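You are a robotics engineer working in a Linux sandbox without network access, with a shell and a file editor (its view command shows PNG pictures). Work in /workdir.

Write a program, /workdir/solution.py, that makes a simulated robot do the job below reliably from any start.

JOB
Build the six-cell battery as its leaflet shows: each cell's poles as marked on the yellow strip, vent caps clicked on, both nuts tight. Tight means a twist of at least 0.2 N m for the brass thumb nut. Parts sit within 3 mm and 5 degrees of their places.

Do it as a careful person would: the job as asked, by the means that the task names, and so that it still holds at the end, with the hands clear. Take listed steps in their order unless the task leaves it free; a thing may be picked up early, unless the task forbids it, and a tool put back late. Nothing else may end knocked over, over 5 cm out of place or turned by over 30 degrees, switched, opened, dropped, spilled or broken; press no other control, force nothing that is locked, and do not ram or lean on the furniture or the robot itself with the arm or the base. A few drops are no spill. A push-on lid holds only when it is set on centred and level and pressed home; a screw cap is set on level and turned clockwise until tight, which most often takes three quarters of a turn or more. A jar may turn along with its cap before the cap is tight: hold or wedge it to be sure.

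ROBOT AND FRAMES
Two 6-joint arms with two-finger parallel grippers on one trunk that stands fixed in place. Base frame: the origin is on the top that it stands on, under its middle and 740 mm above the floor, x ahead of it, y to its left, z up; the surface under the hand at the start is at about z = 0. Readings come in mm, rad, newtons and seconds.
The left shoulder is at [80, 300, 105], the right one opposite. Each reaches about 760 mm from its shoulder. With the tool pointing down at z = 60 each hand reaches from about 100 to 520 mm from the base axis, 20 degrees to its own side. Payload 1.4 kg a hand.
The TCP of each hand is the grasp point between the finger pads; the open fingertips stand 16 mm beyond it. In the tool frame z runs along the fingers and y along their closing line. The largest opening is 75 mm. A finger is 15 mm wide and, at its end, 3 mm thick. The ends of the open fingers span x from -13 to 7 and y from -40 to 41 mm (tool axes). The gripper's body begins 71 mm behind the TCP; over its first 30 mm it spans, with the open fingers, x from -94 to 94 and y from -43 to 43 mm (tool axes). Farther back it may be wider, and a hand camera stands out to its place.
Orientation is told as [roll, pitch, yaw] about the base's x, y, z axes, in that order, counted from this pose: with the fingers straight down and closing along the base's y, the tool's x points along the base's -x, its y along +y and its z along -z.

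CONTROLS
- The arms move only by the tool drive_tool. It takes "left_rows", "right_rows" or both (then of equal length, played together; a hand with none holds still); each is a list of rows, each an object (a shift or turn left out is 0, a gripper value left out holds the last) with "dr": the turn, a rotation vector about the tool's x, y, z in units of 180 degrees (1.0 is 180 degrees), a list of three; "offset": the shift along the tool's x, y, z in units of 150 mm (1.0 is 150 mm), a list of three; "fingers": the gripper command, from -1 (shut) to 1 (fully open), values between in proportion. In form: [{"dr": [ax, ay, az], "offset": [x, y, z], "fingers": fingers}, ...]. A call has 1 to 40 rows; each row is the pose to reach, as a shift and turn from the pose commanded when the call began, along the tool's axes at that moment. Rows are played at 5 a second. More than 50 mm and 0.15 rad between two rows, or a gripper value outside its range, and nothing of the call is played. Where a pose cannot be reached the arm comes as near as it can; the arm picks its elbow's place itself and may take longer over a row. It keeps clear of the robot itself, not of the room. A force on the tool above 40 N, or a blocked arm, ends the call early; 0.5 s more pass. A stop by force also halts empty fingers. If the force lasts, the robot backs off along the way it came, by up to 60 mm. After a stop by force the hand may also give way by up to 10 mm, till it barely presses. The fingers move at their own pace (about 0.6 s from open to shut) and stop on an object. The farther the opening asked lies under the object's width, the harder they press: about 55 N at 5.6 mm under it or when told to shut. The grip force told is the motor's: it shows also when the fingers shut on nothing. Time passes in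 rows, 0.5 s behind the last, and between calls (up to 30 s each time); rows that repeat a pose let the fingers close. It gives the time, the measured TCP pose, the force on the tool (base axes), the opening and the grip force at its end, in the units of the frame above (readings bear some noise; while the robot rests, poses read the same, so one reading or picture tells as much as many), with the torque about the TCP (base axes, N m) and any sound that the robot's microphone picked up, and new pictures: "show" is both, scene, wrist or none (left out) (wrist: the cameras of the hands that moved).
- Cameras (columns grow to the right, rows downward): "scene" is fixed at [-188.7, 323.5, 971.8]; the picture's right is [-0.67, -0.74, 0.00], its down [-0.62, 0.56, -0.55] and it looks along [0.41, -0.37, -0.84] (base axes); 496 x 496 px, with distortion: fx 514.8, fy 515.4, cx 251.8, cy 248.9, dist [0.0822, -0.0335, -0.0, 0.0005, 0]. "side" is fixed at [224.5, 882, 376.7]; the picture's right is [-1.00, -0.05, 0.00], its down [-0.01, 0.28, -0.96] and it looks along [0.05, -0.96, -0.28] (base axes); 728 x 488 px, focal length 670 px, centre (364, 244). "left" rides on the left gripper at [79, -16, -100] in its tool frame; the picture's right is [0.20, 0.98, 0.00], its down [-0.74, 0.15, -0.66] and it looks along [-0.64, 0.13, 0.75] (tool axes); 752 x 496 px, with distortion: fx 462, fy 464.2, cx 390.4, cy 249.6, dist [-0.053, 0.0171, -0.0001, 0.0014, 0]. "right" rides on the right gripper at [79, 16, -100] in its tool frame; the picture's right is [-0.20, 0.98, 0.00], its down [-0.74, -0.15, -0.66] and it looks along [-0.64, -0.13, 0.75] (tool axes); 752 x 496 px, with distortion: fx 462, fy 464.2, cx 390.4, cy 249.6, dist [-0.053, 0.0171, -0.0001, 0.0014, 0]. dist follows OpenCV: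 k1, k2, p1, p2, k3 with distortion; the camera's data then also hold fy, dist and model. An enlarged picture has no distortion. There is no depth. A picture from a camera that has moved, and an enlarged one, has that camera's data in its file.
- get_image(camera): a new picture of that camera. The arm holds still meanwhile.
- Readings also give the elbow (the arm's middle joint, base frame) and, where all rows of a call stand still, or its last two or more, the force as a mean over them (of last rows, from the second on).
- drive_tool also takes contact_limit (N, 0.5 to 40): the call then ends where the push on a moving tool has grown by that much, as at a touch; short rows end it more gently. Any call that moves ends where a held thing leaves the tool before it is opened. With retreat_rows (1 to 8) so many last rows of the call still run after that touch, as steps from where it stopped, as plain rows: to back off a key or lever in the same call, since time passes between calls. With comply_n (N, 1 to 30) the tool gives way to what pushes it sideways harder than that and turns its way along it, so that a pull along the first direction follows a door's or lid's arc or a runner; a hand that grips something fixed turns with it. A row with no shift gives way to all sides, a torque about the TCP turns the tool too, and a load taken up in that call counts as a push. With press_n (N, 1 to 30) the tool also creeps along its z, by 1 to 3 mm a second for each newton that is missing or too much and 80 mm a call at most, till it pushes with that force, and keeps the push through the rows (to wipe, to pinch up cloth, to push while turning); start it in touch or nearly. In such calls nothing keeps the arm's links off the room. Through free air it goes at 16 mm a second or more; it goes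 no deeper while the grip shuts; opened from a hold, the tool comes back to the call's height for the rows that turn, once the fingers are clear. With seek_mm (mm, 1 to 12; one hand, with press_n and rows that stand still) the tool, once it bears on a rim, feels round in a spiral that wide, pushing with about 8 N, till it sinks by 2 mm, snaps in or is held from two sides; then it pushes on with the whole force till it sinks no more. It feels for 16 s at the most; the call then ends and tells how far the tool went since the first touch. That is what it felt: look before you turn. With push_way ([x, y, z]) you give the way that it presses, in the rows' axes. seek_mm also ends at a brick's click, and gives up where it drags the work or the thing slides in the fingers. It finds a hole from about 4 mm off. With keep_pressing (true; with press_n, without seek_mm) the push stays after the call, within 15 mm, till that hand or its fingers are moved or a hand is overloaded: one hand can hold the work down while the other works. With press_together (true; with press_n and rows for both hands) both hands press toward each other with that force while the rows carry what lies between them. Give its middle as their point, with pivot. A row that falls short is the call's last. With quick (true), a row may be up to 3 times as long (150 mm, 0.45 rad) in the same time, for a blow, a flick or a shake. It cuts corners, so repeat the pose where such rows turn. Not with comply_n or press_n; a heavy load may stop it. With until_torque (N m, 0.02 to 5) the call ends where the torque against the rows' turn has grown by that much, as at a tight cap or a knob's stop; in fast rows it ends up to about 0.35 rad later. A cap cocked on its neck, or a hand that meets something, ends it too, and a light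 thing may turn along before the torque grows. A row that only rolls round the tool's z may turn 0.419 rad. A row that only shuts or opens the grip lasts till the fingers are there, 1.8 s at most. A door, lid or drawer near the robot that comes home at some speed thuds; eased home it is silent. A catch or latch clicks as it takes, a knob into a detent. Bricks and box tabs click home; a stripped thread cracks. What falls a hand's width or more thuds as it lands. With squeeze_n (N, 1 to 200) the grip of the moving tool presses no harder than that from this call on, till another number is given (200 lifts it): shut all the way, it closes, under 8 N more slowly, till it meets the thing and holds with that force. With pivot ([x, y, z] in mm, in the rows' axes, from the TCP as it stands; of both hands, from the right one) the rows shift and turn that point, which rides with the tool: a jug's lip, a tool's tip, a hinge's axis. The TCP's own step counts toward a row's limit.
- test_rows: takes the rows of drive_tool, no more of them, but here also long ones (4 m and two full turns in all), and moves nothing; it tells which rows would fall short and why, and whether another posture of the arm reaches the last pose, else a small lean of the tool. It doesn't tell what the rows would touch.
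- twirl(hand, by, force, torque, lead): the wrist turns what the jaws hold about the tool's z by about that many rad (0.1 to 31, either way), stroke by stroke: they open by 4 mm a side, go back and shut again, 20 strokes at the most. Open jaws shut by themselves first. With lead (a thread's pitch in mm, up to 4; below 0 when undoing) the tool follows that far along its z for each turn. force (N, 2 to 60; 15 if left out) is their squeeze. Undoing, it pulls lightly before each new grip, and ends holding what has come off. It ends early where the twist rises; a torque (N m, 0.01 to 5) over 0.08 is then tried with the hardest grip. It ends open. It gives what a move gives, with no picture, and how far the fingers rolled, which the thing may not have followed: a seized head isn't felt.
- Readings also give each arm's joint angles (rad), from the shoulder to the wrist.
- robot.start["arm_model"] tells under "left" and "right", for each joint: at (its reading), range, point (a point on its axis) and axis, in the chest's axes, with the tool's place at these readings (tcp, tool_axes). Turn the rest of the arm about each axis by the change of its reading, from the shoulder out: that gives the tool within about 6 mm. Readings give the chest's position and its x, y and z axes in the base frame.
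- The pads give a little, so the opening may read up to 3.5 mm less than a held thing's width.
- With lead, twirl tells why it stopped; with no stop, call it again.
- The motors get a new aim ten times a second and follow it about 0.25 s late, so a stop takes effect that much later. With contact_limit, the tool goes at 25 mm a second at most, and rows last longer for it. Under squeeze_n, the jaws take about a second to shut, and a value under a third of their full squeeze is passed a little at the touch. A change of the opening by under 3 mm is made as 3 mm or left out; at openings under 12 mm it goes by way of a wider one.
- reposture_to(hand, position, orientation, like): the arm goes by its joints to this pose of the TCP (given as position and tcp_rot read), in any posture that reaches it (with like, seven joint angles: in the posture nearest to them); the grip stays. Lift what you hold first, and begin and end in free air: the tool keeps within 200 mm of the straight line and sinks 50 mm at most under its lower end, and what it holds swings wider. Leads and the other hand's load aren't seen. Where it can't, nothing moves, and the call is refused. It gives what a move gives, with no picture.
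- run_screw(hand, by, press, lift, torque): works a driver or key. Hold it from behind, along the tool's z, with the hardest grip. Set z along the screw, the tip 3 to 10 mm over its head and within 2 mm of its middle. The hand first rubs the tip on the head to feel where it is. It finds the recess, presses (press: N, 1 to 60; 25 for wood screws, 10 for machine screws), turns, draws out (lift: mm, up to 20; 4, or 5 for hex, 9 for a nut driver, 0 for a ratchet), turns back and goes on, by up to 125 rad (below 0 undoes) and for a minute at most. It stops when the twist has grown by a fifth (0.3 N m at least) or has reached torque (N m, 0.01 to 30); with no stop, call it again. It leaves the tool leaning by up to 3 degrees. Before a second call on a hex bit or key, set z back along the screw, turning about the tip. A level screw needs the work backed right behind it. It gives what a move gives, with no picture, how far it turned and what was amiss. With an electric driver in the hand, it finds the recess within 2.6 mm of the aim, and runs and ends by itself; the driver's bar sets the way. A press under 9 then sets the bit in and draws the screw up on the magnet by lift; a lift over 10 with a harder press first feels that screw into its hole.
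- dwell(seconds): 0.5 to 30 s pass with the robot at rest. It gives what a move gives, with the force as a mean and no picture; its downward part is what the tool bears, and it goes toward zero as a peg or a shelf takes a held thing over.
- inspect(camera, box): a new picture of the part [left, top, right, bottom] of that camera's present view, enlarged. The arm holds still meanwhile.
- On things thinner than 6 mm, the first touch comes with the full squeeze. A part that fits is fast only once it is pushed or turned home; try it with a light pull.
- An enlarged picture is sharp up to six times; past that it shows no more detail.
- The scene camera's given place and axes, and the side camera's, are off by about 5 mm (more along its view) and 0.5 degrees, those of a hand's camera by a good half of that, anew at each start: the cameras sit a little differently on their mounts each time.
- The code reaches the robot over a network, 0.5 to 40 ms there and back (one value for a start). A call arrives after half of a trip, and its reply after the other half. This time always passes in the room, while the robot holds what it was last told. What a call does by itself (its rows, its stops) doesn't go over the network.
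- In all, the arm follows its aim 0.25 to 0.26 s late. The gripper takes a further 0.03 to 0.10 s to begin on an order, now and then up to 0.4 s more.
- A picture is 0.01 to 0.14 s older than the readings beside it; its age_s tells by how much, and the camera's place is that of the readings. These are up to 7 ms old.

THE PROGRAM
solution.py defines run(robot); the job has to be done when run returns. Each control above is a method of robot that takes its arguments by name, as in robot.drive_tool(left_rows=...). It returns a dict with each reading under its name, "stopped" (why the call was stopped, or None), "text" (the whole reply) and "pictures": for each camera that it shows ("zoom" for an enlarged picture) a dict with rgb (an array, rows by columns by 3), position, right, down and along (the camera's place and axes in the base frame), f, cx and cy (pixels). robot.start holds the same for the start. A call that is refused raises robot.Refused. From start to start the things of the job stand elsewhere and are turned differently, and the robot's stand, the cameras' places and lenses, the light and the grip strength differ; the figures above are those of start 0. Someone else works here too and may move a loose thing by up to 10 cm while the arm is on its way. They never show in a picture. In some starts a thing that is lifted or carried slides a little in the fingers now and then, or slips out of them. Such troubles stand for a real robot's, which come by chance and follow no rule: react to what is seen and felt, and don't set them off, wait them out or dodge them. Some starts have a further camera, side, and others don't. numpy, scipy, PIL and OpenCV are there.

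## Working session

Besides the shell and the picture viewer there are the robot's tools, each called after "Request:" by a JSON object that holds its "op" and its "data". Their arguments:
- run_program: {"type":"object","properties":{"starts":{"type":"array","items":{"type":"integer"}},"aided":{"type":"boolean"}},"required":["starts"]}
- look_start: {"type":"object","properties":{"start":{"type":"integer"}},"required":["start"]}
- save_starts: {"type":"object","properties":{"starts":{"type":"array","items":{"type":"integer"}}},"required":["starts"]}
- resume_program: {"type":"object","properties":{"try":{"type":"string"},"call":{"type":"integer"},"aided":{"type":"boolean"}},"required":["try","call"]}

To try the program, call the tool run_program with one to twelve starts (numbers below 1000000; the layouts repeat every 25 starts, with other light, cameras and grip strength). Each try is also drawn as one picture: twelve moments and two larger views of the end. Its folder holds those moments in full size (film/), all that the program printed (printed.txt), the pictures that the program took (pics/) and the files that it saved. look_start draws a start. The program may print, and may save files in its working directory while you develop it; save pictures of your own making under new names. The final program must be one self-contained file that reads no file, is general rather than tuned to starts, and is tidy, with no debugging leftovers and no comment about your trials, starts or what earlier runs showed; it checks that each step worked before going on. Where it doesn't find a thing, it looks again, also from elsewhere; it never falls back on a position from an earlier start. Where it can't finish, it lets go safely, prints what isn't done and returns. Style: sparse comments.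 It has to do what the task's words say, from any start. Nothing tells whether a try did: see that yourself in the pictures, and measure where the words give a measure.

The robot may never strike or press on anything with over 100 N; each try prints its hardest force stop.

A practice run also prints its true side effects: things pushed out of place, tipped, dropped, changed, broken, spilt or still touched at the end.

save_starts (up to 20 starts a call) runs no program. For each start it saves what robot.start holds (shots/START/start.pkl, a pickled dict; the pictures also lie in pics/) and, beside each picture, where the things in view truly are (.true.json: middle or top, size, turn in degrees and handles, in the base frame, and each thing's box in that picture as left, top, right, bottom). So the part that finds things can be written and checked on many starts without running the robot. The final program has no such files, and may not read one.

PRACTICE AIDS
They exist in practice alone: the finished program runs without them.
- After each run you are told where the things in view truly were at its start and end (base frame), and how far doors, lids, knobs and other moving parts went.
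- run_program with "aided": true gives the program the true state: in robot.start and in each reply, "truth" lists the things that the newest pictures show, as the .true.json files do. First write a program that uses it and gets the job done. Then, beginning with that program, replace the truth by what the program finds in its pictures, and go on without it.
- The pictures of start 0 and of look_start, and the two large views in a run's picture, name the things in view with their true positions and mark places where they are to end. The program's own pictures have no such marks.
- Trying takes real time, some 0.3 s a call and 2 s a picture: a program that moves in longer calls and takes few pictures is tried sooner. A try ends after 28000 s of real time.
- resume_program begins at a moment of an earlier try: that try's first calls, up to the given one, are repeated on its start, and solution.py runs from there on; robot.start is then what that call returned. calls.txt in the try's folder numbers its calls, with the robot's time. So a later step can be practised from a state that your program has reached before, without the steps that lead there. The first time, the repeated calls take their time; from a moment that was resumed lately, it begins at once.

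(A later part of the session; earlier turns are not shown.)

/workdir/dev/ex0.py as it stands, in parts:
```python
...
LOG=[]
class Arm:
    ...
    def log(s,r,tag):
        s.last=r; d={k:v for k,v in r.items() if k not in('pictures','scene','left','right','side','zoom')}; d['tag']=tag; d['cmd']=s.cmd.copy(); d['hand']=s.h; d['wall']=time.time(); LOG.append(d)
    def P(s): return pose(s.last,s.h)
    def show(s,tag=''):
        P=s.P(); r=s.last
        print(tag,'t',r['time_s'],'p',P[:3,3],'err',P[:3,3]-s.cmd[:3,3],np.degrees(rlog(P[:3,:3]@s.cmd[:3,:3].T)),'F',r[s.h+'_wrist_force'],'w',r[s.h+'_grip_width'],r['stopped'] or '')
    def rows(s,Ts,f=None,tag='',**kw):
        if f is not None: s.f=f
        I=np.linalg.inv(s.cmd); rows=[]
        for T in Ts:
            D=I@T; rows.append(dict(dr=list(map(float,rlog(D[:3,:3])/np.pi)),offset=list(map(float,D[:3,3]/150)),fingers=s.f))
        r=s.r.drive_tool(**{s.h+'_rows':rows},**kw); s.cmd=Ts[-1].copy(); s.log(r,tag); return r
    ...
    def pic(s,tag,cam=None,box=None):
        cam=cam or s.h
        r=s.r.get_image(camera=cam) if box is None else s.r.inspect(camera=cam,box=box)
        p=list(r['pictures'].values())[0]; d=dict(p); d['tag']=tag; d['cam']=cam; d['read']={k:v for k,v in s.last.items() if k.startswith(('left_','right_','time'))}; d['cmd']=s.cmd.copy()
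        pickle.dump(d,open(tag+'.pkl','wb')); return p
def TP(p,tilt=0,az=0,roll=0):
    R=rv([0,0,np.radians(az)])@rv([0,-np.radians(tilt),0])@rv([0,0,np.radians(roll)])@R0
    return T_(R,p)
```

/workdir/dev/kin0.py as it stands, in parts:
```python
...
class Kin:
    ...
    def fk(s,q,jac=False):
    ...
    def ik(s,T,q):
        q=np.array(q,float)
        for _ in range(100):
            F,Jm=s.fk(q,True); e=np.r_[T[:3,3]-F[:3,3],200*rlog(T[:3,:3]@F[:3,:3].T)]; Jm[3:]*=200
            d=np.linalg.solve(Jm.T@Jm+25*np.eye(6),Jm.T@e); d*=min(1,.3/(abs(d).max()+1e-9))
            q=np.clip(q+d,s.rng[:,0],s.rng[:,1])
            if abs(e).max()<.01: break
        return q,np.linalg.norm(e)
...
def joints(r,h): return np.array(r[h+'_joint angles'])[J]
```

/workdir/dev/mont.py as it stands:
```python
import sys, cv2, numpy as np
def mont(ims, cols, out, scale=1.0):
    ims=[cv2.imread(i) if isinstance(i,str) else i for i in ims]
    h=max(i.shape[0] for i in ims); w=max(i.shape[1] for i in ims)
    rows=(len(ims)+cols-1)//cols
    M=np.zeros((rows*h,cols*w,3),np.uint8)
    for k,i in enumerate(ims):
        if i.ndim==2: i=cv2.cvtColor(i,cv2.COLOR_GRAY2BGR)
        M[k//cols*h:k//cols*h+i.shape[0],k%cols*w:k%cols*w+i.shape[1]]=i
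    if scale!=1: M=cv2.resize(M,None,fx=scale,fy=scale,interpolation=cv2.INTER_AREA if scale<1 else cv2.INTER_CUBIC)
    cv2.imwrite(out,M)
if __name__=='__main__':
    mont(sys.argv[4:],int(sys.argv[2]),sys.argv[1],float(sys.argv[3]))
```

```bash
cd /workdir; (head -1 runs/004_start6/printed.txt; sed -n 19,85p runs/004_start6/printed.txt) | cut -c1-130; python3 - <<'E'
import sys; sys.path.insert(0,'dev')
from kin0 import *
import pickle
np.set_printoptions(precision=1,suppress=True,linewidth=150)
s=pickle.load(open('shots/6/start.pkl','rb')); k=Kin(s,'left')
L=pickle.load(open('runs/004_start6/log.pkl','rb'))
for d in L[:3]+L[50:]:
    q=joints(d,'left'); qc,_=k.ik(d['cmd'],q); print((q-qc)*1000)
E
```

```text
hold t 1.1 p [397.2 294.6 119.1] err [ 0.  -0.2  0. ] [ 0.   -0.11  0.  ] F [0.6, -1.1, -0.5] w 74.9 
right_joint angles: [-1.091, 0.389, 0.0, 1.393, 1.361, 1.581, -1.073]
right_elbow: [115.1, -406.1, 349.0]
left joints allow a turn about the tool's z of: [2.094, -2.094]
chest position: [0.2, 0.0, 104.9]
chest axes: [[1.0, 0.0, 0.0], [0.0, 1.0, 0.0], [0.0, 0.0, 1.0]]
up t 2.4 p [396.9 296.3 177.7] err [-3.1 -3.7 -2.3] [-0.63  1.68 -0.17] F [2.1, -1.0, 2.3] w 74.9 
dwell t 3.9 p [399.9 296.7 177.5] err [-0.1 -3.3 -2.5] [-0.63  0.94 -0.17] F [1.7, -0.7, 1.8] w 74.9 
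step01 t 4.7 p [399.9 296.7 177.4] err [-1.1 -3.3 -2.6] [-0.63  0.94 -0.17] F [1.0, -0.7, 0.9] w 74.9 
step01 t 5.4 p [399.9 296.8 177.3] err [-2.1 -3.2 -2.7] [-0.63  0.94 -0.17] F [0.2, -0.7, 0.0] w 74.9 
step01 t 6.2 p [400.  296.8 177.4] err [-3.  -3.2 -2.6] [-0.63  0.94 -0.17] F [0.0, 0.2, 0.5] w 74.9 
step01 t 6.9 p [400.  296.8 177.3] err [-4.  -3.2 -2.7] [-0.63  0.94 -0.17] F [-0.5, -0.1, -0.7] w 74.9 
step01 t 7.6 p [400.1 296.9 177.3] err [-4.9 -3.1 -2.7] [-0.63  0.93 -0.06] F [-2.0, -1.0, -1.6] w 74.9 
step01 t 8.4 p [400.2 296.9 177.2] err [-5.8 -3.1 -2.8] [-0.63  0.93 -0.06] F [-2.9, -0.5, -2.2] w 74.9 
step01 t 9.1 p [401.4 297.  179.2] err [-5.6 -3.  -0.8] [-0.63  0.48 -0.12] F [-2.3, -1.4, -1.2] w 74.9 
step01 t 9.8 p [402.3 297.2 179. ] err [-5.7 -2.8 -1. ] [-0.63  0.48 -0.12] F [-3.7, -0.5, -2.1] w 74.9 
step0-1 t 10.6 p [402.3 297.3 179.2] err [-4.7 -2.7 -0.8] [-0.63  0.48 -0.12] F [-2.1, -1.1, -1.2] w 74.9 
step0-1 t 11.3 p [402.3 297.3 179.3] err [-3.7 -2.7 -0.7] [-0.62  0.42 -0.12] F [-1.8, -0.2, -1.0] w 74.9 
step0-1 t 12.1 p [402.3 297.3 179.4] err [-2.7 -2.7 -0.6] [-0.62  0.42 -0.12] F [-0.7, -0.6, -0.5] w 74.9 
step0-1 t 12.8 p [402.3 297.4 179.4] err [-1.7 -2.6 -0.6] [-0.62  0.42 -0.12] F [-0.5, 0.5, -0.1] w 74.9 
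step0-1 t 13.5 p [402.2 297.5 179.5] err [-0.8 -2.5 -0.5] [-0.62  0.42 -0.12] F [0.6, -1.0, 0.5] w 74.9 
step0-1 t 14.3 p [402.  297.4 179.7] err [ 0.  -2.6 -0.3] [-0.62  0.42 -0.12] F [0.4, -0.6, 1.4] w 74.9 
step0-1 t 15.0 p [401.6 297.5 179.3] err [ 0.6 -2.5 -0.7] [-0.63  0.48 -0.12] F [3.3, -0.3, 1.9] w 74.9 
step0-1 t 15.8 p [401.6 297.5 179.3] err [ 1.6 -2.5 -0.7] [-0.63  0.48 -0.12] F [2.3, 0.3, 1.8] w 74.9 
step11 t 16.5 p [401.4 297.7 179.1] err [ 1.4 -3.3 -0.9] [-0.63  0.59 -0.12] F [1.9, -0.7, 1.1] w 74.9 
step11 t 17.2 p [401.4 298.2 179. ] err [ 1.4 -3.8 -1. ] [-0.57  0.59 -0.09] F [2.6, -1.2, 1.0] w 74.9 
step11 t 18.0 p [400.9 299.8 177.9] err [ 0.9 -3.2 -2.1] [-0.57  0.71 -0.09] F [2.6, -0.8, 1.6] w 74.9 
step11 t 18.7 p [400.9 300.7 178. ] err [ 0.9 -3.3 -2. ] [-0.47  0.71 -0.04] F [3.2, -0.2, 1.4] w 74.9 
step11 t 19.4 p [400.6 301.9 178.1] err [ 0.6 -3.1 -1.9] [-0.47  0.82  0.01] F [2.7, 0.7, 1.4] w 74.9 
step11 t 20.2 p [400.6 302.8 177.8] err [ 0.6 -3.2 -2.2] [-0.37  0.82  0.06] F [1.5, -0.9, 1.8] w 74.9 
step11 t 20.9 p [400.7 304.8 178.1] err [ 0.7 -2.2 -1.9] [-0.26  0.82  0.05] F [2.9, -0.8, 2.1] w 74.9 
step11 t 21.6 p [400.5 306.  177.9] err [ 0.5 -2.  -2.1] [-0.21  0.82  0.08] F [2.0, 0.0, 0.5] w 74.9 
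step1-1 t 22.4 p [400.5 306.1 177.9] err [ 0.5 -0.9 -2.1] [-0.21  0.82  0.02] F [2.2, 0.1, 1.3] w 74.9 
step1-1 t 23.1 p [400.5 305.9 177.9] err [ 0.5 -0.1 -2.1] [-0.21  0.82  0.02] F [2.1, -0.2, 0.6] w 74.9 
step1-1 t 23.9 p [400.6 304.9 177.8] err [ 0.6 -0.1 -2.2] [-0.21  0.82 -0.1 ] F [2.5, -0.5, 1.6] w 74.9 
step1-1 t 24.6 p [400.6 304.4 177.7] err [ 0.6  0.4 -2.3] [-0.21  0.82 -0.1 ] F [2.2, -0.3, 1.0] w 74.9 
step1-1 t 25.3 p [400.6 304.  177.6] err [ 0.6  1.  -2.4] [-0.21  0.82 -0.21] F [2.7, -0.1, 1.3] w 74.9 
step1-1 t 26.1 p [400.5 303.6 177.5] err [ 0.5  1.6 -2.5] [-0.21  0.82 -0.21] F [1.7, 0.5, 0.7] w 74.9 
step1-1 t 26.8 p [400.3 303.8 177.8] err [ 0.3  2.8 -2.2] [-0.21  0.82 -0.21] F [2.1, 1.0, 1.9] w 74.9 
step1-1 t 27.6 p [400.6 303.  177.7] err [ 0.6  3.  -2.3] [-0.21  0.82 -0.21] F [1.9, 0.2, 1.1] w 74.9 
step21 t 28.3 p [400.5 302.9 177.7] err [ 0.5  2.9 -3.3] [-0.31  0.82 -0.26] F [2.5, 0.2, 1.1] w 74.9 
step21 t 29.0 p [400.5 302.9 177.8] err [ 0.5  2.9 -4.2] [-0.31  0.82 -0.26] F [1.7, 1.0, 0.9] w 74.9 
step21 t 29.8 p [400.5 302.1 177.7] err [ 0.5  2.1 -5.3] [-0.31  0.82 -0.26] F [0.8, 0.7, -0.5] w 74.9 
step21 t 30.5 p [400.6 302.1 177.8] err [ 0.6  2.1 -6.2] [-0.31  0.82 -0.26] F [0.4, 0.7, -1.9] w 74.9 
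step21 t 31.2 p [400.6 302.  177.9] err [ 0.6  2.  -7.1] [-0.31  0.82 -0.26] F [0.4, 0.6, -1.3] w 74.9 
step21 t 32.0 p [399.5 301.9 177.8] err [-0.5  1.9 -8.2] [-0.26  0.99 -0.23] F [-0.9, -0.5, -1.5] w 74.9 
step21 t 32.7 p [399.2 302.  178.3] err [-0.8  2.  -8.7] [-0.26  0.99 -0.23] F [-0.6, 0.5, -2.9] w 74.9 
step21 t 33.5 p [399.4 301.7 180. ] err [-0.6  1.7 -8. ] [-0.26  0.94 -0.23] F [-1.0, 0.6, -2.6] w 74.9 
step2-1 t 34.2 p [399.2 301.4 180. ] err [-0.8  1.4 -7. ] [-0.26  0.99 -0.23] F [-0.7, 0.4, -2.4] w 74.9 
step2-1 t 34.9 p [399.2 301.5 180.1] err [-0.8  1.5 -5.9] [-0.26  0.99 -0.23] F [-0.5, 0.5, -1.0] w 74.9 
step2-1 t 35.7 p [399.2 301.4 180.1] err [-0.8  1.4 -4.9] [-0.26  0.99 -0.23] F [0.0, 1.1, -1.1] w 74.9 
step2-1 t 36.4 p [399.3 301.4 180.1] err [-0.7  1.4 -3.9] [-0.26  0.88 -0.23] F [0.3, 0.9, 0.2] w 74.9 
step2-1 t 37.1 p [399.2 301.4 180.2] err [-0.8  1.4 -2.8] [-0.26  0.88 -0.23] F [1.9, 0.2, 0.9] w 74.9 
step2-1 t 37.9 p [399.3 301.3 180.2] err [-0.7  1.3 -1.8] [-0.26  0.88 -0.23] F [1.5, 1.0, 1.2] w 74.9 
step2-1 t 38.6 p [399.6 301.3 179.5] err [-0.4  1.3 -1.5] [-0.26  0.88 -0.23] F [2.7, 0.5, 1.5] w 74.9 
step2-1 t 39.4 p [399.8 301.3 179.1] err [-0.2  1.3 -0.9] [-0.26  0.82 -0.23] F [1.9, 1.1, 1.4] w 74.9 
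wall 23.208528995513916
[30, 0, 0] t 40.3 p [427.  301.2 179.4] err [-3.   1.2 -0.6] [-0.26  0.02 -0.24] F [-3.6, 0.7, -1.6] w 74.9 
[-30, 0, 0] t 41.2 p [402.6 301.2 178.8] err [ 2.6  1.2 -1.2] [-0.26  0.71 -0.23] F [1.8, 0.2, 2.4] w 74.9 
[-30, 0, 0] t 42.2 p [372.  301.4 179.6] err [ 2.   1.4 -0.4] [-0.26  0.59 -0.23] F [1.8, 0.6, 2.0] w 74.9 
[30, 0, 0] t 43.1 p [393.9 301.1 178.2] err [-6.1  1.1 -1.8] [-0.26  0.59 -0.23] F [-2.7, -0.8, -1.4] w 74.9 
[0, 30, 0] t 44.0 p [396.6 329.2 179.9] err [-3.4 -0.8 -0.1] [0.15 0.19 0.87] F [-3.2, -0.1, -1.9] w 74.9 
[0, -30, 0] t 45.0 p [397.6 300.1 180.1] err [-2.4  0.1  0.1] [-0.47  0.19 -0.9 ] F [-1.9, -0.2, -0.8] w 74.9 
[0, -30, 0] t 45.9 p [396.5 270.7 180.2] err [-3.5  0.7  0.2] [-0.52  0.19 -0.93] F [-2.2, -0.5, -1.8] w 74.9 
[0, 30, 0] t 46.9 p [397.5 298.8 180.3] err [-2.5 -1.2  0.3] [0.15 0.19 0.87] F [-1.1, 0.2, -0.5] w 74.9 
[0, 0, 30] t 47.8 p [400.7 298.5 212.8] err [ 0.7 -1.5  2.8] [ 0.06 -1.7   0.31] F [-2.7, -0.2, -2.1] w 74.9 
[0, 0, -30] t 48.7 p [396.5 298.7 178.6] err [-3.5 -1.3 -1.4] [0.1  1.28 0.22] F [1.9, -0.5, 1.6] w 74.9 
[0, 0, -30] t 49.7 p [397.3 299.  145.3] err [-2.7 -1.  -4.7] [0.1  2.02 0.22] F [2.6, -0.8, 2.5] w 74.9 
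[ 0.4 -2.1  2.8 -3.1 -0.7 -0.8]
[  5.2  13.8 -12.   25.9 -10.7   7.1]
[  3.2  11.8  -5.    8.9 -10.7   5.1]
[ -6.8  11.8 -12.   13.9  -8.7  -8.9]
[ -6.8 -11.7  17.8  -5.3  -8.7  -6.9]
[ -6.8  20.8 -21.   11.9  -8.7  -6.9]
[ -8.8  17.2 -16.3   9.9 -10.6  -8.9]
[ -6.8 -14.2  19.    4.9  -8.7  -8.9]
[ 3.8 -9.3 10.6  2.6 11.1 15.6]
[ -6.8  -5.2   4.    4.9 -17.7 -16.9]
[ -9.4 -11.2  10.5   2.6 -18.4 -19.5]
[ 5.2 -5.2  4.   4.9 10.3 17.1]
[  5.2 -25.   22.4 -28.7   5.3   9.1]
[ 5.2  6.8 -8.  23.9  5.3  9.1]
[ 5.2 19.7 -9.4 24.4  5.3  7.1]
[  5.2   6.8  21.  -32.1   5.3   7.1]
[  5.2   6.8  11.  -11.1   5.3   7.1]
[ -1.8   6.8  11.  -11.1   2.3   2.1]
[-1.8  6.8  7.  -4.1  2.3  2.1]
[-2.8  6.8  7.  -4.1  2.3  2.1]
[-1.8  6.8  6.  -4.1  2.3  2.1]
[-1.8  6.8  6.  -4.1  2.3  2.1]
[-1.8  6.8  6.  -4.1  2.3  2.1]
[-1.8  6.8  6.  -4.1  2.3  2.1]
[ 0.2  6.8  6.  -4.1  2.3  2.1]
[ -6.4   2.4 -19.3  32.8 -12.5 -13.7]
```

```bash
cd /workdir; cat >> dev/ex0.py <<'E'
def proj(p,X):
    C=np.c_[p['right'],p['down'],p['along']]; Y=(np.atleast_2d(X)-p['position'])@C; x=Y[:,:2]/Y[:,2:]
    d=p.get('dist',np.zeros(5)); r2=(x**2).sum(1)[:,None]; x=x*(1+d[0]*r2+d[1]*r2**2)
    return x*[p['f'],p.get('fy',p['f'])]+[p['cx'],p['cy']], Y[:,2]
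def zoom(A,tag,cam,p,X,size):
    u,z=proj(p,X); r=size/2*p['f']/z[0]; h,w=p['rgb'].shape[:2]; a=w/h
    r=min(r,h/2-1); x=np.clip(u[0,0],r*a,w-r*a); y=np.clip(u[0,1],r,h-r)
    return A.pic(tag,cam,[int(x-r*a),int(y-r),int(x+r*a),int(y+r)])
def jgo(A,q,**kw):
    q0,_=A.k.ik(A.cmd,joints(A.last,A.h)); n=int(np.ceil(abs(q-q0).max()/.06)) or 1
    Ts=[A.k.fk(q0+(q-q0)*i/n) for i in range(1,n+1)]
    for i in range(0,n,40): A.rows(Ts[i:i+40],**kw)
def pgo(A,T,**kw):
    q,e=A.k.ik(T,joints(A.last,A.h))
    if e>1: print('unreach',T[:3,3],e)
    jgo(A,q,**kw)
E
cat > dev/e2.py <<'E'
def run(robot):
    R=Arm(robot,'right'); S=robot.start['pictures']
    pgo(R,TP([186,-600,200],20,-69,40))
    for k,(p,t,az,ro) in enumerate([([330,-420,190],25,-25,0),([330,-300,190],25,0,0),([330,-200,190],25,20,0),([330,-200,190],25,20,-80),([330,-300,190],25,0,90),([400,-300,190],30,0,100),([400,-300,190],30,0,-100),([250,-300,175],5,0,0),([250,-200,175],5,25,-25),([250,-450,170],5,-40,0),([250,-560,120],0,-55,0),([250,-560,70],0,-55,0)]):
        pgo(R,TP(p,t,az,ro)); R.rows([R.cmd]*3); R.show(str(k)); p=R.pic(f'w{k:02d}')
        if k==1: zoom(R,'zc','right',p,[358,-267,30],90)
        if k==7: zoom(R,'zcar','right',p,[358,-267,30],90)
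        if k==9: zoom(R,'zstud','right',p,[355,-407,135],40)
        if k==11: zoom(R,'zlink','right',p,[274,-598,10],60)
    pgo(R,TP([200,-600,150],10,-65,0)); pgo(R,TP([150,-600,150],10,-75,75)); R.rows([R.cmd]*3)
    for cam in ('scene','side'):
        zoom(R,cam+'_grip',cam,S[cam],R.P()[:3,3]+[0,0,80],300)
        zoom(R,cam+'_lgrip',cam,S[cam],[397,295,180],300)
        zoom(R,cam+'_cell',cam,S[cam],[179,-67,55],150)
        zoom(R,cam+'_car',cam,S[cam],[358,-267,55],300)
        zoom(R,cam+'_link',cam,S[cam],[440,-531,10],150)
    pickle.dump(LOG,open('log.pkl','wb'))
E
cat dev/kin0.py dev/ex0.py dev/e2.py > solution.py
cat > dev/pk.py <<'E'
import sys,pickle,glob,cv2
sys.path.insert(0,'/workdir/dev')
from mont import mont
ims=[]
for f in sys.argv[4:]:
    im=pickle.load(open(f,'rb'))['rgb'][:,:,::-1].copy(); cv2.putText(im,f.split('/')[-1][:-4],(5,20),0,.7,(255,255,255),2); ims.append(im)
mont(ims,int(sys.argv[2]),sys.argv[1],float(sys.argv[3]))
E
```

```text
(no output)
```

Request:
{"op": "run_program", "data": {"starts": [6]}}

```text
start 6: the program ran to its end; ended at 66 s after 55 calls; force stops 0; side effects: none; picture: runs/005_start6/film.png
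truly, at the start (base frame, mm): blue cell carrier middle [358.0, -267.0, 72.0], turned -91.0 degrees; wet cell middle [236.0, -298.0, 53.0], turned 89.0 degrees; wet cell middle [585.0, 8.0, 53.0], turned -37.0 degrees; wet cell middle [433.0, 124.0, 53.0], turned 7.0 degrees; wet cell middle [179.0, -67.0, 53.0], turned 26.0 degrees; wet cell middle [285.0, -62.0, 53.0], turned 81.0 degrees; wet cell middle [156.0, 31.0, 53.0], turned 86.0 degrees; cell link middle [144.0, -391.0, 12.0], turned -151.0 degrees; cell link middle [474.0, -534.0, 12.0], turned 168.0 degrees; cell link middle [407.0, -531.0, 12.0], turned -107.0 degrees; cell link middle [274.0, -598.0, 12.0], turned 70.0 degrees; cell link middle [218.0, -445.0, 12.0], turned -48.0 degrees; clear cover middle [464.0, -300.0, 20.0], turned -89.0 degrees; vent cap middle [217.0, -251.0, 8.0], turned 18.0 degrees; vent cap middle [183.0, -565.0, 8.0], turned 122.0 degrees; vent cap middle [387.0, -690.0, 8.0], turned 170.0 degrees
truly, at the end (base frame, mm): blue cell carrier middle [358.0, -267.0, 72.0], turned -91.0 degrees; wet cell middle [236.0, -298.0, 53.0], turned 89.0 degrees; wet cell middle [585.0, 8.0, 53.0], turned -37.0 degrees; wet cell middle [433.0, 124.0, 53.0], turned 7.0 degrees; wet cell middle [179.0, -67.0, 53.0], turned 26.0 degrees; wet cell middle [285.0, -62.0, 53.0], turned 81.0 degrees; wet cell middle [156.0, 31.0, 53.0], turned 86.0 degrees; cell link middle [144.0, -391.0, 12.0], turned -151.0 degrees; cell link middle [474.0, -534.0, 12.0], turned 168.0 degrees; cell link middle [407.0, -531.0, 12.0], turned -107.0 degrees; cell link middle [274.0, -598.0, 12.0], turned 70.0 degrees; cell link middle [218.0, -445.0, 12.0], turned -48.0 degrees; clear cover middle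 [464.0, -300.0, 20.0], turned -89.0 degrees; vent cap middle [217.0, -251.0, 8.0], turned 18.0 degrees; vent cap middle [183.0, -565.0, 8.0], turned 122.0 degrees; vent cap middle [387.0, -690.0, 8.0], turned 170.0 degrees
0 t 6.6 p [ 330.4 -422.9  187.8] err [ 0.4 -2.9 -2.2] [-0.06  1.12  0.24] F [2.2, -1.7, 2.7] w 74.9 
1 t 9.7 p [ 336.2 -301.8  191.4] err [ 6.2 -1.8  1.4] [-0.1  -0.5  -0.28] F [3.0, 0.1, 1.6] w 74.9 
2 t 12.7 p [ 324.2 -202.   186.5] err [-5.8 -2.  -3.5] [-0.19  0.81  0.56] F [-2.6, -0.2, -2.3] w 74.9 
3 t 18.7 p [ 329.9 -200.8  188.2] err [-0.1 -0.8 -1.8] [-0.77  0.71  0.63] F [1.9, 1.2, 1.6] w 74.9 
4 t 29.8 p [ 334.  -299.   190.6] err [4.  1.  0.6] [ 0.8  -0.44 -0.68] F [1.7, -0.3, 2.1] w 74.9 
5 t 32.3 p [ 394.  -299.5  184.4] err [-6.   0.5 -5.6] [ 0.06  1.45 -0.2 ] F [-1.6, -0.2, -1.7] w 74.9 
unreach [ 400. -300.  190.] 516.5151530961195
6 t 35.7 p [ 312.1 -347.   140.6] err [-1.29  0.57  0.7 ] [ 0.07  0.56 -0.71] F [1.1, 1.4, 2.1] w 74.9 
7 t 44.6 p [ 250.  -299.3  172.9] err [ 0.   0.7 -2.1] [ 0.29 -0.1   0.14] F [-0.4, -0.8, -0.9] w 74.9 
8 t 47.8 p [ 244.8 -202.4  172.8] err [-5.2 -2.4 -2.2] [-0.34  0.81  0.17] F [-1.6, -1.4, -1.9] w 74.9 
9 t 53.4 p [ 245.6 -447.2  168.5] err [-4.4  2.8 -1.5] [ 0.15  0.79 -0.31] F [-2.0, 0.8, -1.4] w 74.9 
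10 t 56.5 p [ 247.9 -555.7  120.9] err [-2.1  4.3  0.9] [ 0.17  0.46 -0.23] F [-1.7, 2.9, -1.1] w 74.9 
11 t 59.1 p [ 251.7 -562.    77.2] err [ 1.7 -2.   7.2] [-0.96 -0.32 -0.18] F [0.4, 0.4, 0.7] w 74.9
```

```bash
cd /workdir; D=runs/005_start6; python3 dev/pk.py dev/m1.png 3 0.85 $D/w0[1-47-9].pkl $D/w1?.pkl; python3 dev/pk.py dev/m2.png 3 0.88 $D/z*.pkl $D/side*.pkl
```

```text
(no output)
```

View /workdir/dev/m1.png

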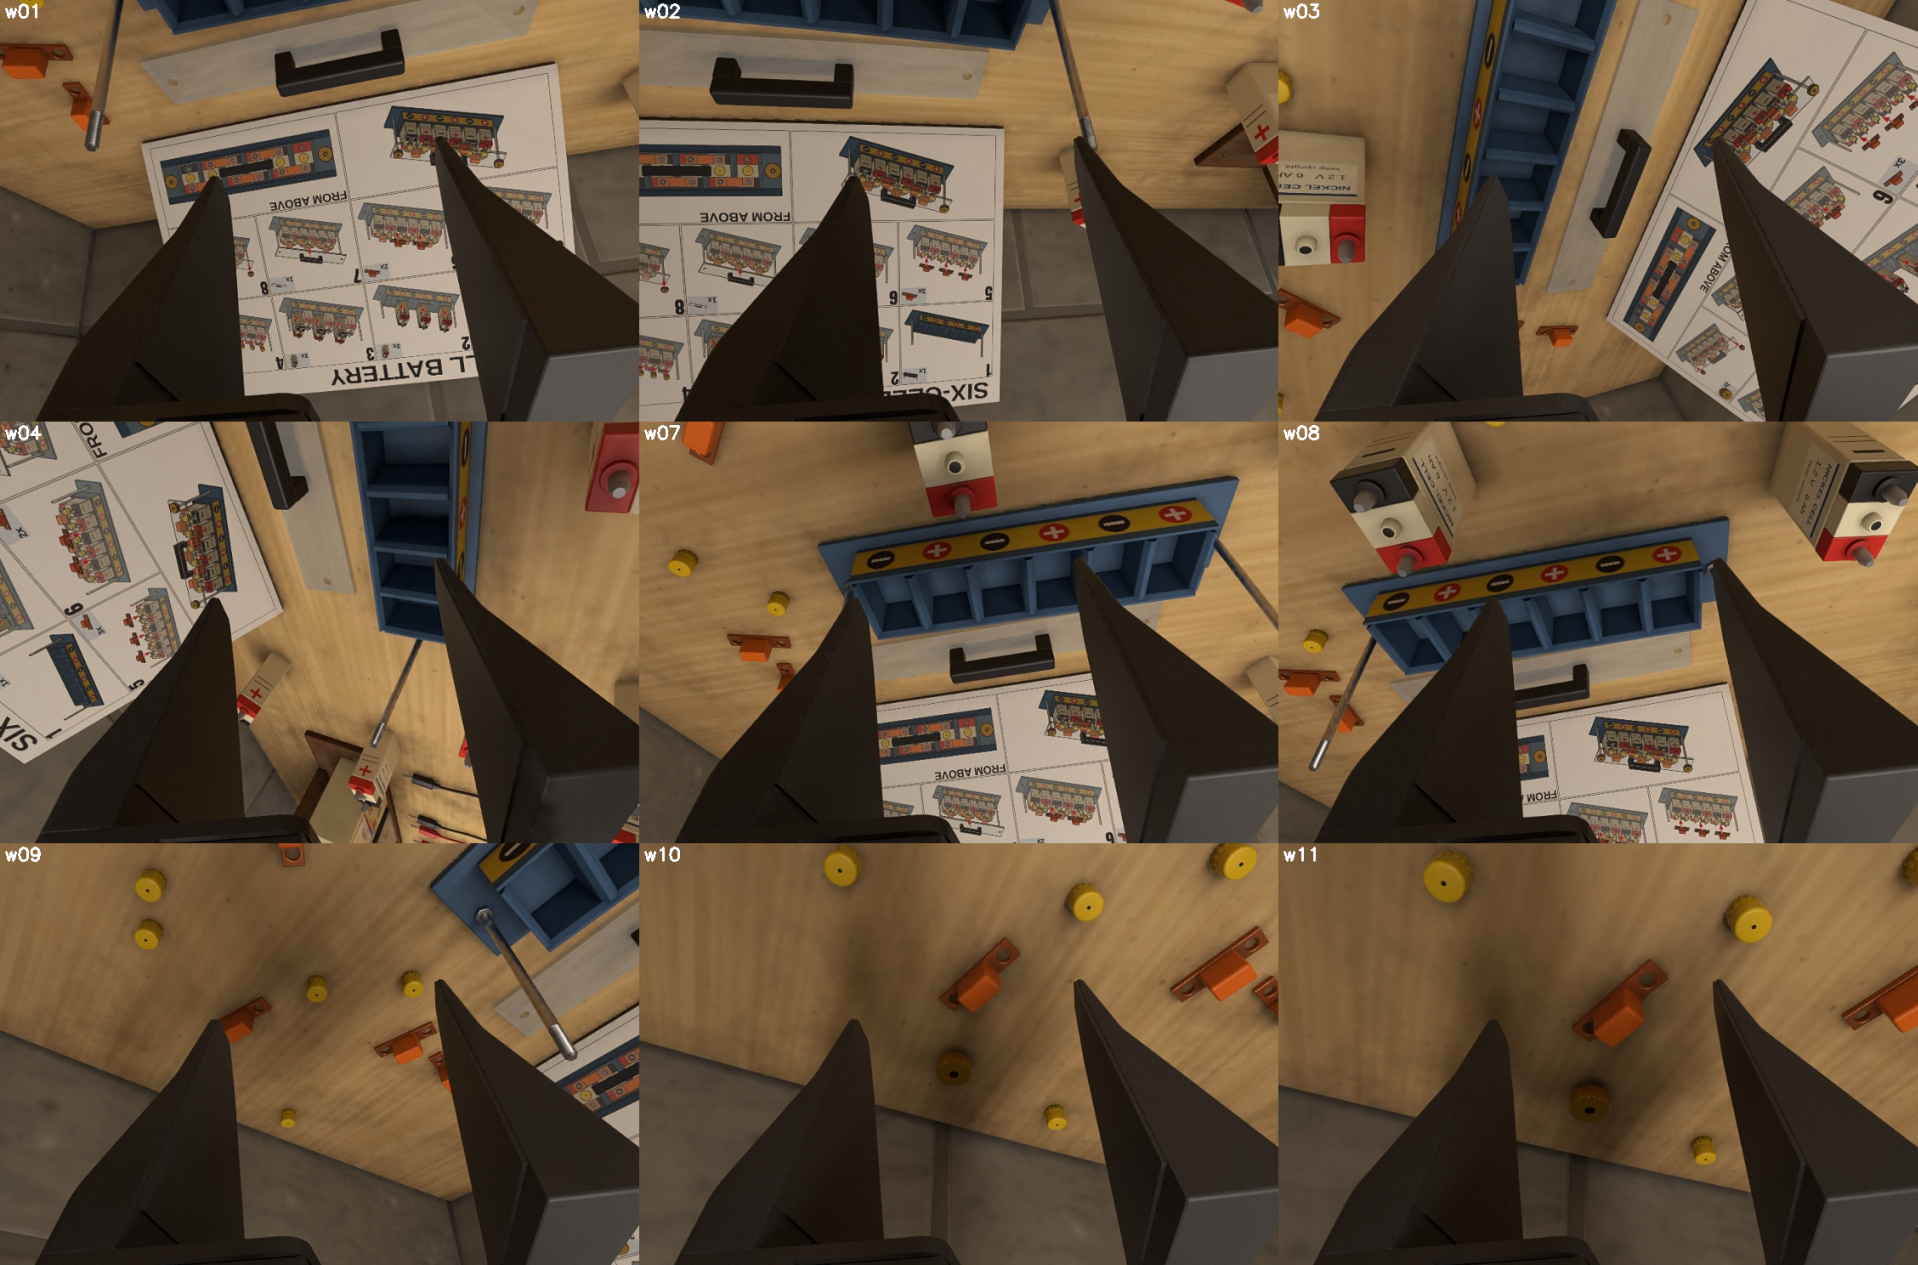

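View /workdir/dev/m2.png

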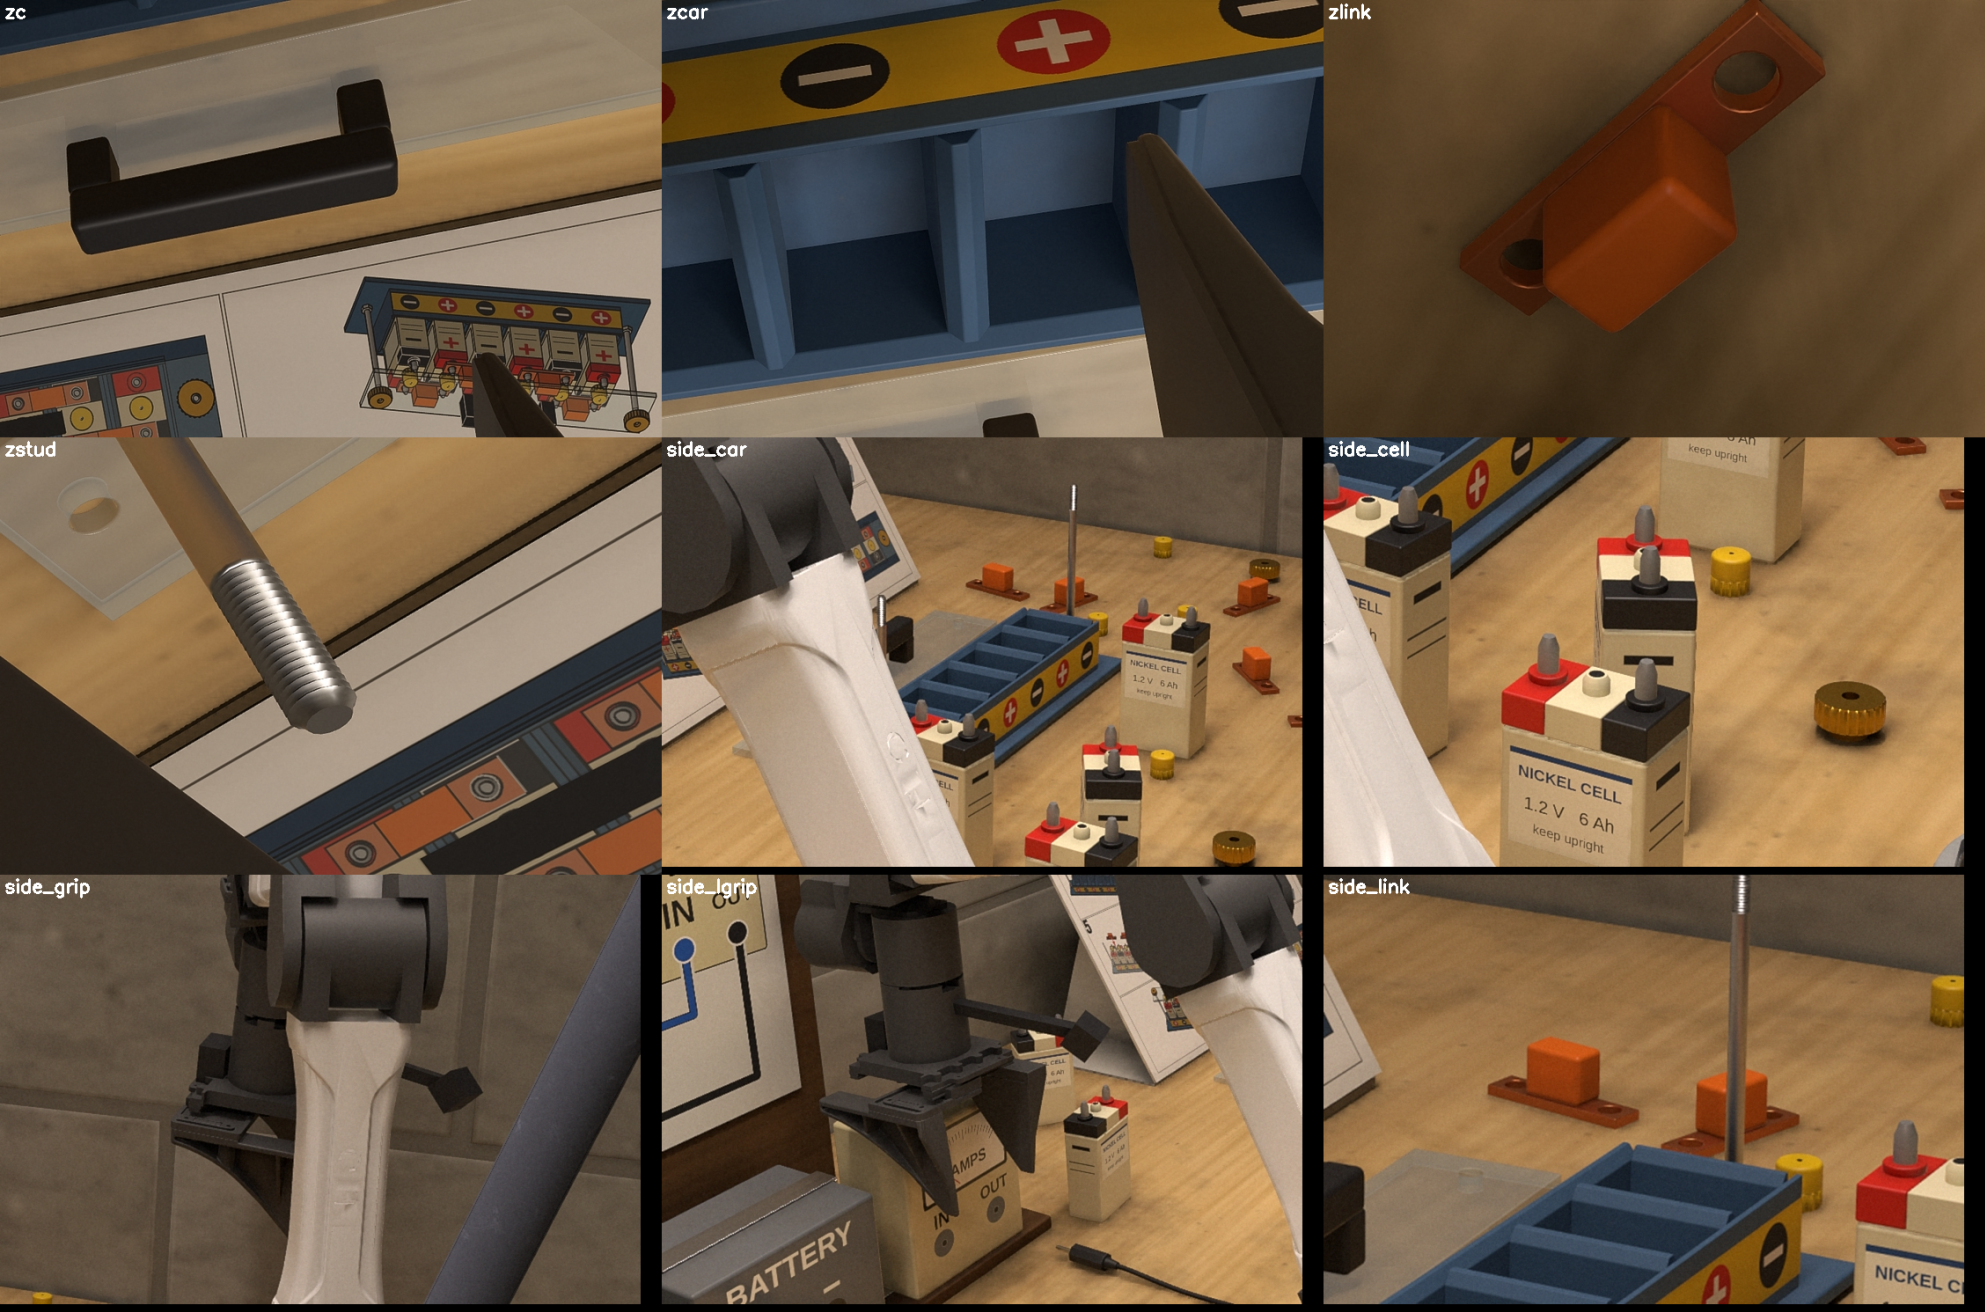

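```bash
cd /workdir; cat > dev/e3.py <<'E'
def run(robot):
    R=Arm(robot,'right'); L=Arm(robot,'left'); S=robot.start['pictures']
    tr=robot.start['truth']
    pickle.dump(tr,open('truth.pkl','wb'))
    pgo(L,TP([100,600,200],20,80,0))
    for cam in ('scene','side'):
        p=L.pic(cam+'_all',cam)
        n={}
        for t in tr:
            k=t['name'].split()[-1]; n[k]=n.get(k,0)+1
            if n[k]>2: continue
            X=np.array(t['centre'],float); u,z=proj(S[cam],X)
            h,w=S[cam]['rgb'].shape[:2]
            if not(0<u[0,0]<w and 0<u[0,1]<h): continue
            zoom(L,f'{cam}_{k}{n[k]}',cam,S[cam],X,dict(carrier=340,cover=340).get(k,130))
            if k in('carrier','cover'):
                a=np.radians(t['yaw'])
                for sg in(-1,1): zoom(L,f'{cam}_{k}{n[k]}e{sg+1}',cam,S[cam],X+sg*110*np.array([np.cos(a),np.sin(a),0]),170)
E
cat dev/kin0.py dev/ex0.py dev/e3.py > solution.py
```

```text
(no output)
```

Request:
{"op": "run_program", "data": {"starts": [17,0,19], "aided": true}}

```text
start 17: the program ran to its end; ended at 7 s after 27 calls; force stops 0; side effects: none; picture: runs/006_start17/film.png
truly, at the start (base frame, mm): blue cell carrier middle [250.0, -32.0, 72.0], turned -177.0 degrees; wet cell middle [125.0, -177.0, 53.0], turned -89.0 degrees; wet cell middle [339.0, 181.0, 53.0], turned -64.0 degrees; wet cell middle [268.0, 88.0, 53.0], turned -21.0 degrees; wet cell middle [52.0, 94.0, 53.0], turned -26.0 degrees; wet cell middle [302.0, -227.0, 53.0], turned 174.0 degrees; wet cell middle [481.0, 163.0, 53.0], turned 77.0 degrees; cell link middle [132.0, -561.0, 12.0], turned -174.0 degrees; cell link middle [420.0, -445.0, 12.0], turned -108.0 degrees; cell link middle [330.0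, -129.0, 12.0], turned -106.0 degrees; cell link middle [307.0, -459.0, 12.0], turned -162.0 degrees; cell link middle [206.0, -247.0, 12.0], turned -78.0 degrees; clear cover middle [468.0, -43.0, 20.0], turned 90.0 degrees; vent cap middle [466.0, -482.0, 8.0], turned -56.0 degrees; vent cap middle [396.0, -324.0, 8.0], turned 43.0 degrees; vent cap middle [52.0, -442.0, 8.0], turned -82.0 degrees
truly, at the end (base frame, mm): blue cell carrier middle [250.0, -32.0, 72.0], turned -177.0 degrees; wet cell middle [125.0, -177.0, 53.0], turned -89.0 degrees; wet cell middle [339.0, 181.0, 53.0], turned -64.0 degrees; wet cell middle [268.0, 88.0, 53.0], turned -21.0 degrees; wet cell middle [52.0, 94.0, 53.0], turned -26.0 degrees; wet cell middle [302.0, -227.0, 53.0], turned 174.0 degrees; wet cell middle [481.0, 163.0, 53.0], turned 77.0 degrees; cell link middle [132.0, -561.0, 12.0], turned -174.0 degrees; cell link middle [420.0, -445.0, 12.0], turned -108.0 degrees; cell link middle [330.0, -129.0, 12.0], turned -106.0 degrees; cell link middle [307.0, -459.0, 12.0], turned -162.0 degrees; cell link middle [206.0, -247.0, 12.0], turned -78.0 degrees; clear cover middle [468.0, -43.0, 20.0], turned 90.0 degrees; vent cap middle [466.0, -482.0, 8.0], turned -56.0 degrees; vent cap middle [396.0, -324.0, 8.0], turned 43.0 degrees; vent cap middle [52.0, -442.0, 8.0], turned -82.0 degrees

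start 0: the program ran to its end; ended at 7 s after 27 calls; force stops 0; side effects: none; picture: runs/006_start0/film.png
truly, at the start (base frame, mm): blue cell carrier middle [319.0, -90.0, 72.0], turned 93.0 degrees; wet cell middle [367.0, 122.0, 53.0], turned -175.0 degrees; wet cell middle [129.0, 196.0, 53.0], turned 57.0 degrees; wet cell middle [242.0, 135.0, 53.0], turned -40.0 degrees; wet cell middle [269.0, 217.0, 53.0], turned 35.0 degrees; wet cell middle [416.0, 308.0, 53.0], turned -20.0 degrees; wet cell middle [482.0, 232.0, 53.0], turned 43.0 degrees; cell link middle [535.0, -393.0, 12.0], turned -148.0 degrees; cell link middle [227.0, -106.0, 12.0], turned -152.0 degrees; cell link middle [445.0, -243.0, 12.0], turned -75.0 degrees; cell link middle [163.0, -200.0, 12.0], turned -176.0 degrees; cell link middle [272.0, -395.0, 12.0], turned 106.0 degrees; clear cover middle [484.0, -23.0, 20.0], turned -89.0 degrees; vent cap middle [103.0, -143.0, 8.0], turned -5.0 degrees; vent cap middle [246.0, -461.0, 8.0], turned 118.0 degrees; vent cap middle [565.0, -313.0, 8.0], turned 145.0 degrees
truly, at the end (base frame, mm): blue cell carrier middle [319.0, -90.0, 72.0], turned 93.0 degrees; wet cell middle [367.0, 122.0, 53.0], turned -175.0 degrees; wet cell middle [129.0, 196.0, 53.0], turned 57.0 degrees; wet cell middle [242.0, 135.0, 53.0], turned -40.0 degrees; wet cell middle [269.0, 217.0, 53.0], turned 35.0 degrees; wet cell middle [416.0, 308.0, 53.0], turned -20.0 degrees; wet cell middle [482.0, 232.0, 53.0], turned 43.0 degrees; cell link middle [535.0, -393.0, 12.0], turned -148.0 degrees; cell link middle [227.0, -106.0, 12.0], turned -152.0 degrees; cell link middle [445.0, -243.0, 12.0], turned -75.0 degrees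; cell link middle [163.0, -200.0, 12.0], turned -176.0 degrees; cell link middle [272.0, -395.0, 12.0], turned 106.0 degrees; clear cover middle [484.0, -23.0, 20.0], turned -89.0 degrees; vent cap middle [103.0, -143.0, 8.0], turned -5.0 degrees; vent cap middle [246.0, -461.0, 8.0], turned 118.0 degrees; vent cap middle [565.0, -313.0, 8.0], turned 145.0 degrees

start 19: the program ran to its end; ended at 7 s after 27 calls; force stops 0; side effects: none; picture: runs/006_start19/film.png
truly, at the start (base frame, mm): blue cell carrier middle [344.0, 4.0, 72.0], turned -96.0 degrees; wet cell middle [123.0, 101.0, 53.0], turned -13.0 degrees; wet cell middle [248.0, 329.0, 53.0], turned -76.0 degrees; wet cell middle [270.0, 440.0, 53.0], turned -13.0 degrees; wet cell middle [385.0, 295.0, 53.0], turned -123.0 degrees; wet cell middle [153.0, 183.0, 53.0], turned 1.0 degrees; wet cell middle [462.0, 249.0, 53.0], turned -30.0 degrees; cell link middle [298.0, -272.0, 12.0], turned -118.0 degrees; cell link middle [150.0, -154.0, 12.0], turned 128.0 degrees; cell link middle [350.0, -361.0, 12.0], turned 146.0 degrees; cell link middle [235.0, -161.0, 12.0], turned -180.0 degrees; cell link middle [457.0, -203.0, 12.0], turned -45.0 degrees; clear cover middle [453.0, 2.0, 20.0], turned -88.0 degrees; vent cap middle [243.0, 112.0, 8.0], turned -109.0 degrees; vent cap middle [537.0, -307.0, 8.0], turned 124.0 degrees; vent cap middle [390.0, -256.0, 8.0], turned -135.0 degrees
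truly, at the end (base frame, mm): blue cell carrier middle [344.0, 4.0, 72.0], turned -96.0 degrees; wet cell middle [123.0, 101.0, 53.0], turned -13.0 degrees; wet cell middle [248.0, 329.0, 53.0], turned -76.0 degrees; wet cell middle [270.0, 440.0, 53.0], turned -13.0 degrees; wet cell middle [385.0, 315.0, 53.0], turned -95.0 degrees; wet cell middle [153.0, 183.0, 53.0], turned 1.0 degrees; wet cell middle [462.0, 249.0, 53.0], turned -30.0 degrees; cell link middle [298.0, -272.0, 12.0], turned -118.0 degrees; cell link middle [150.0, -154.0, 12.0], turned 128.0 degrees; cell link middle [350.0, -361.0, 12.0], turned 146.0 degrees; cell link middle [235.0, -161.0, 12.0], turned -180.0 degrees; cell link middle [457.0, -203.0, 12.0], turned -45.0 degrees; clear cover middle [453.0, 2.0, 20.0], turned -88.0 degrees; vent cap middle [243.0, 112.0, 8.0], turned -109.0 degrees; vent cap middle [537.0, -307.0, 8.0], turned 124.0 degrees; vent cap middle [390.0, -256.0, 8.0], turned -135.0 degrees
```

```bash
cd /workdir; ls runs; for d in runs/00[678]*; do ls -l --time-style=full-iso $d/truth.pkl $d/film.png | cut -c30-; done; ls runs/006*/*.pkl | xargs -n1 basename | tr '\n' ' '
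```

```text
003_start6
004_start6
005_start6
006_start0
006_start17
006_start19
15 1970-01-01 00:00:00.000000000 +0000 runs/006_start0/film.png
22 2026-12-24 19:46:22.152770110 +0000 runs/006_start0/truth.pkl
24 1970-01-01 00:00:00.000000000 +0000 runs/006_start17/film.png
22 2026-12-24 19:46:21.757550317 +0000 runs/006_start17/truth.pkl
56 1970-01-01 00:00:00.000000000 +0000 runs/006_start19/film.png
22 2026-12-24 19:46:21.641303019 +0000 runs/006_start19/truth.pkl
scene_all.pkl scene_cap1.pkl scene_cap2.pkl scene_carrier1.pkl scene_carrier1e0.pkl scene_carrier1e2.pkl scene_cell1.pkl scene_cell2.pkl scene_cover1.pkl scene_cover1e0.pkl scene_cover1e2.pkl scene_link1.pkl scene_link2.pkl side_all.pkl side_cap1.pkl side_cap2.pkl side_carrier1.pkl side_carrier1e0.pkl side_carrier1e2.pkl side_cell1.pkl side_cell2.pkl side_cover1.pkl side_cover1e0.pkl side_cover1e2.pkl side_link1.pkl side_link2.pkl truth.pkl scene_all.pkl scene_cap1.pkl scene_cap2.pkl scene_carrier1.pkl scene_carrier1e0.pkl scene_carrier1e2.pkl scene_cell1.pkl scene_cell2.pkl scene_cover1.pkl scene_cover1e0.pkl scene_cover1e2.pkl scene_link1.pkl scene_link2.pkl side_all.pkl side_cap1.pkl side_cap2.pkl side_carrier1.pkl side_carrier1e0.pkl side_carrier1e2.pkl side_cell1.pkl side_cell2.pkl side_cover1.pkl side_cover1e0.pkl side_cover1e2.pkl side_link1.pkl side_link2.pkl truth.pkl scene_all.pkl scene_cap1.pkl scene_cap2.pkl scene_carrier1.pkl scene_carrier1e0.pkl scene_carrier1e2.pkl scene_cell1.pkl scene_cell2.pkl scene_cover1.pkl scene_cover1e0.pkl scene_cover1e2.pkl scene_link1.pkl scene_link2.pkl side_all.pkl side_cap1.pkl side_cap2.pkl side_carrier1.pkl side_carrier1e0.pkl side_carrier1e2.pkl side_cell1.pkl side_cell2.pkl side_cover1.pkl side_cover1e0.pkl side_cover1e2.pkl side_link1.pkl side_link2.pkl truth.pkl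 
```

```bash
cd /workdir; D=runs/006_start17; python3 dev/pk.py dev/m1.png 3 0.9 $D/side_carrier1.pkl $D/side_carrier1e?.pkl $D/side_cover1.pkl $D/side_cover1e0.pkl runs/006_start0/side_cell2.pkl runs/006_start0/side_carrier1e2.pkl runs/006_start0/side_link2.pkl runs/006_start0/side_cap1.pkl
```

```text
(no output)
```

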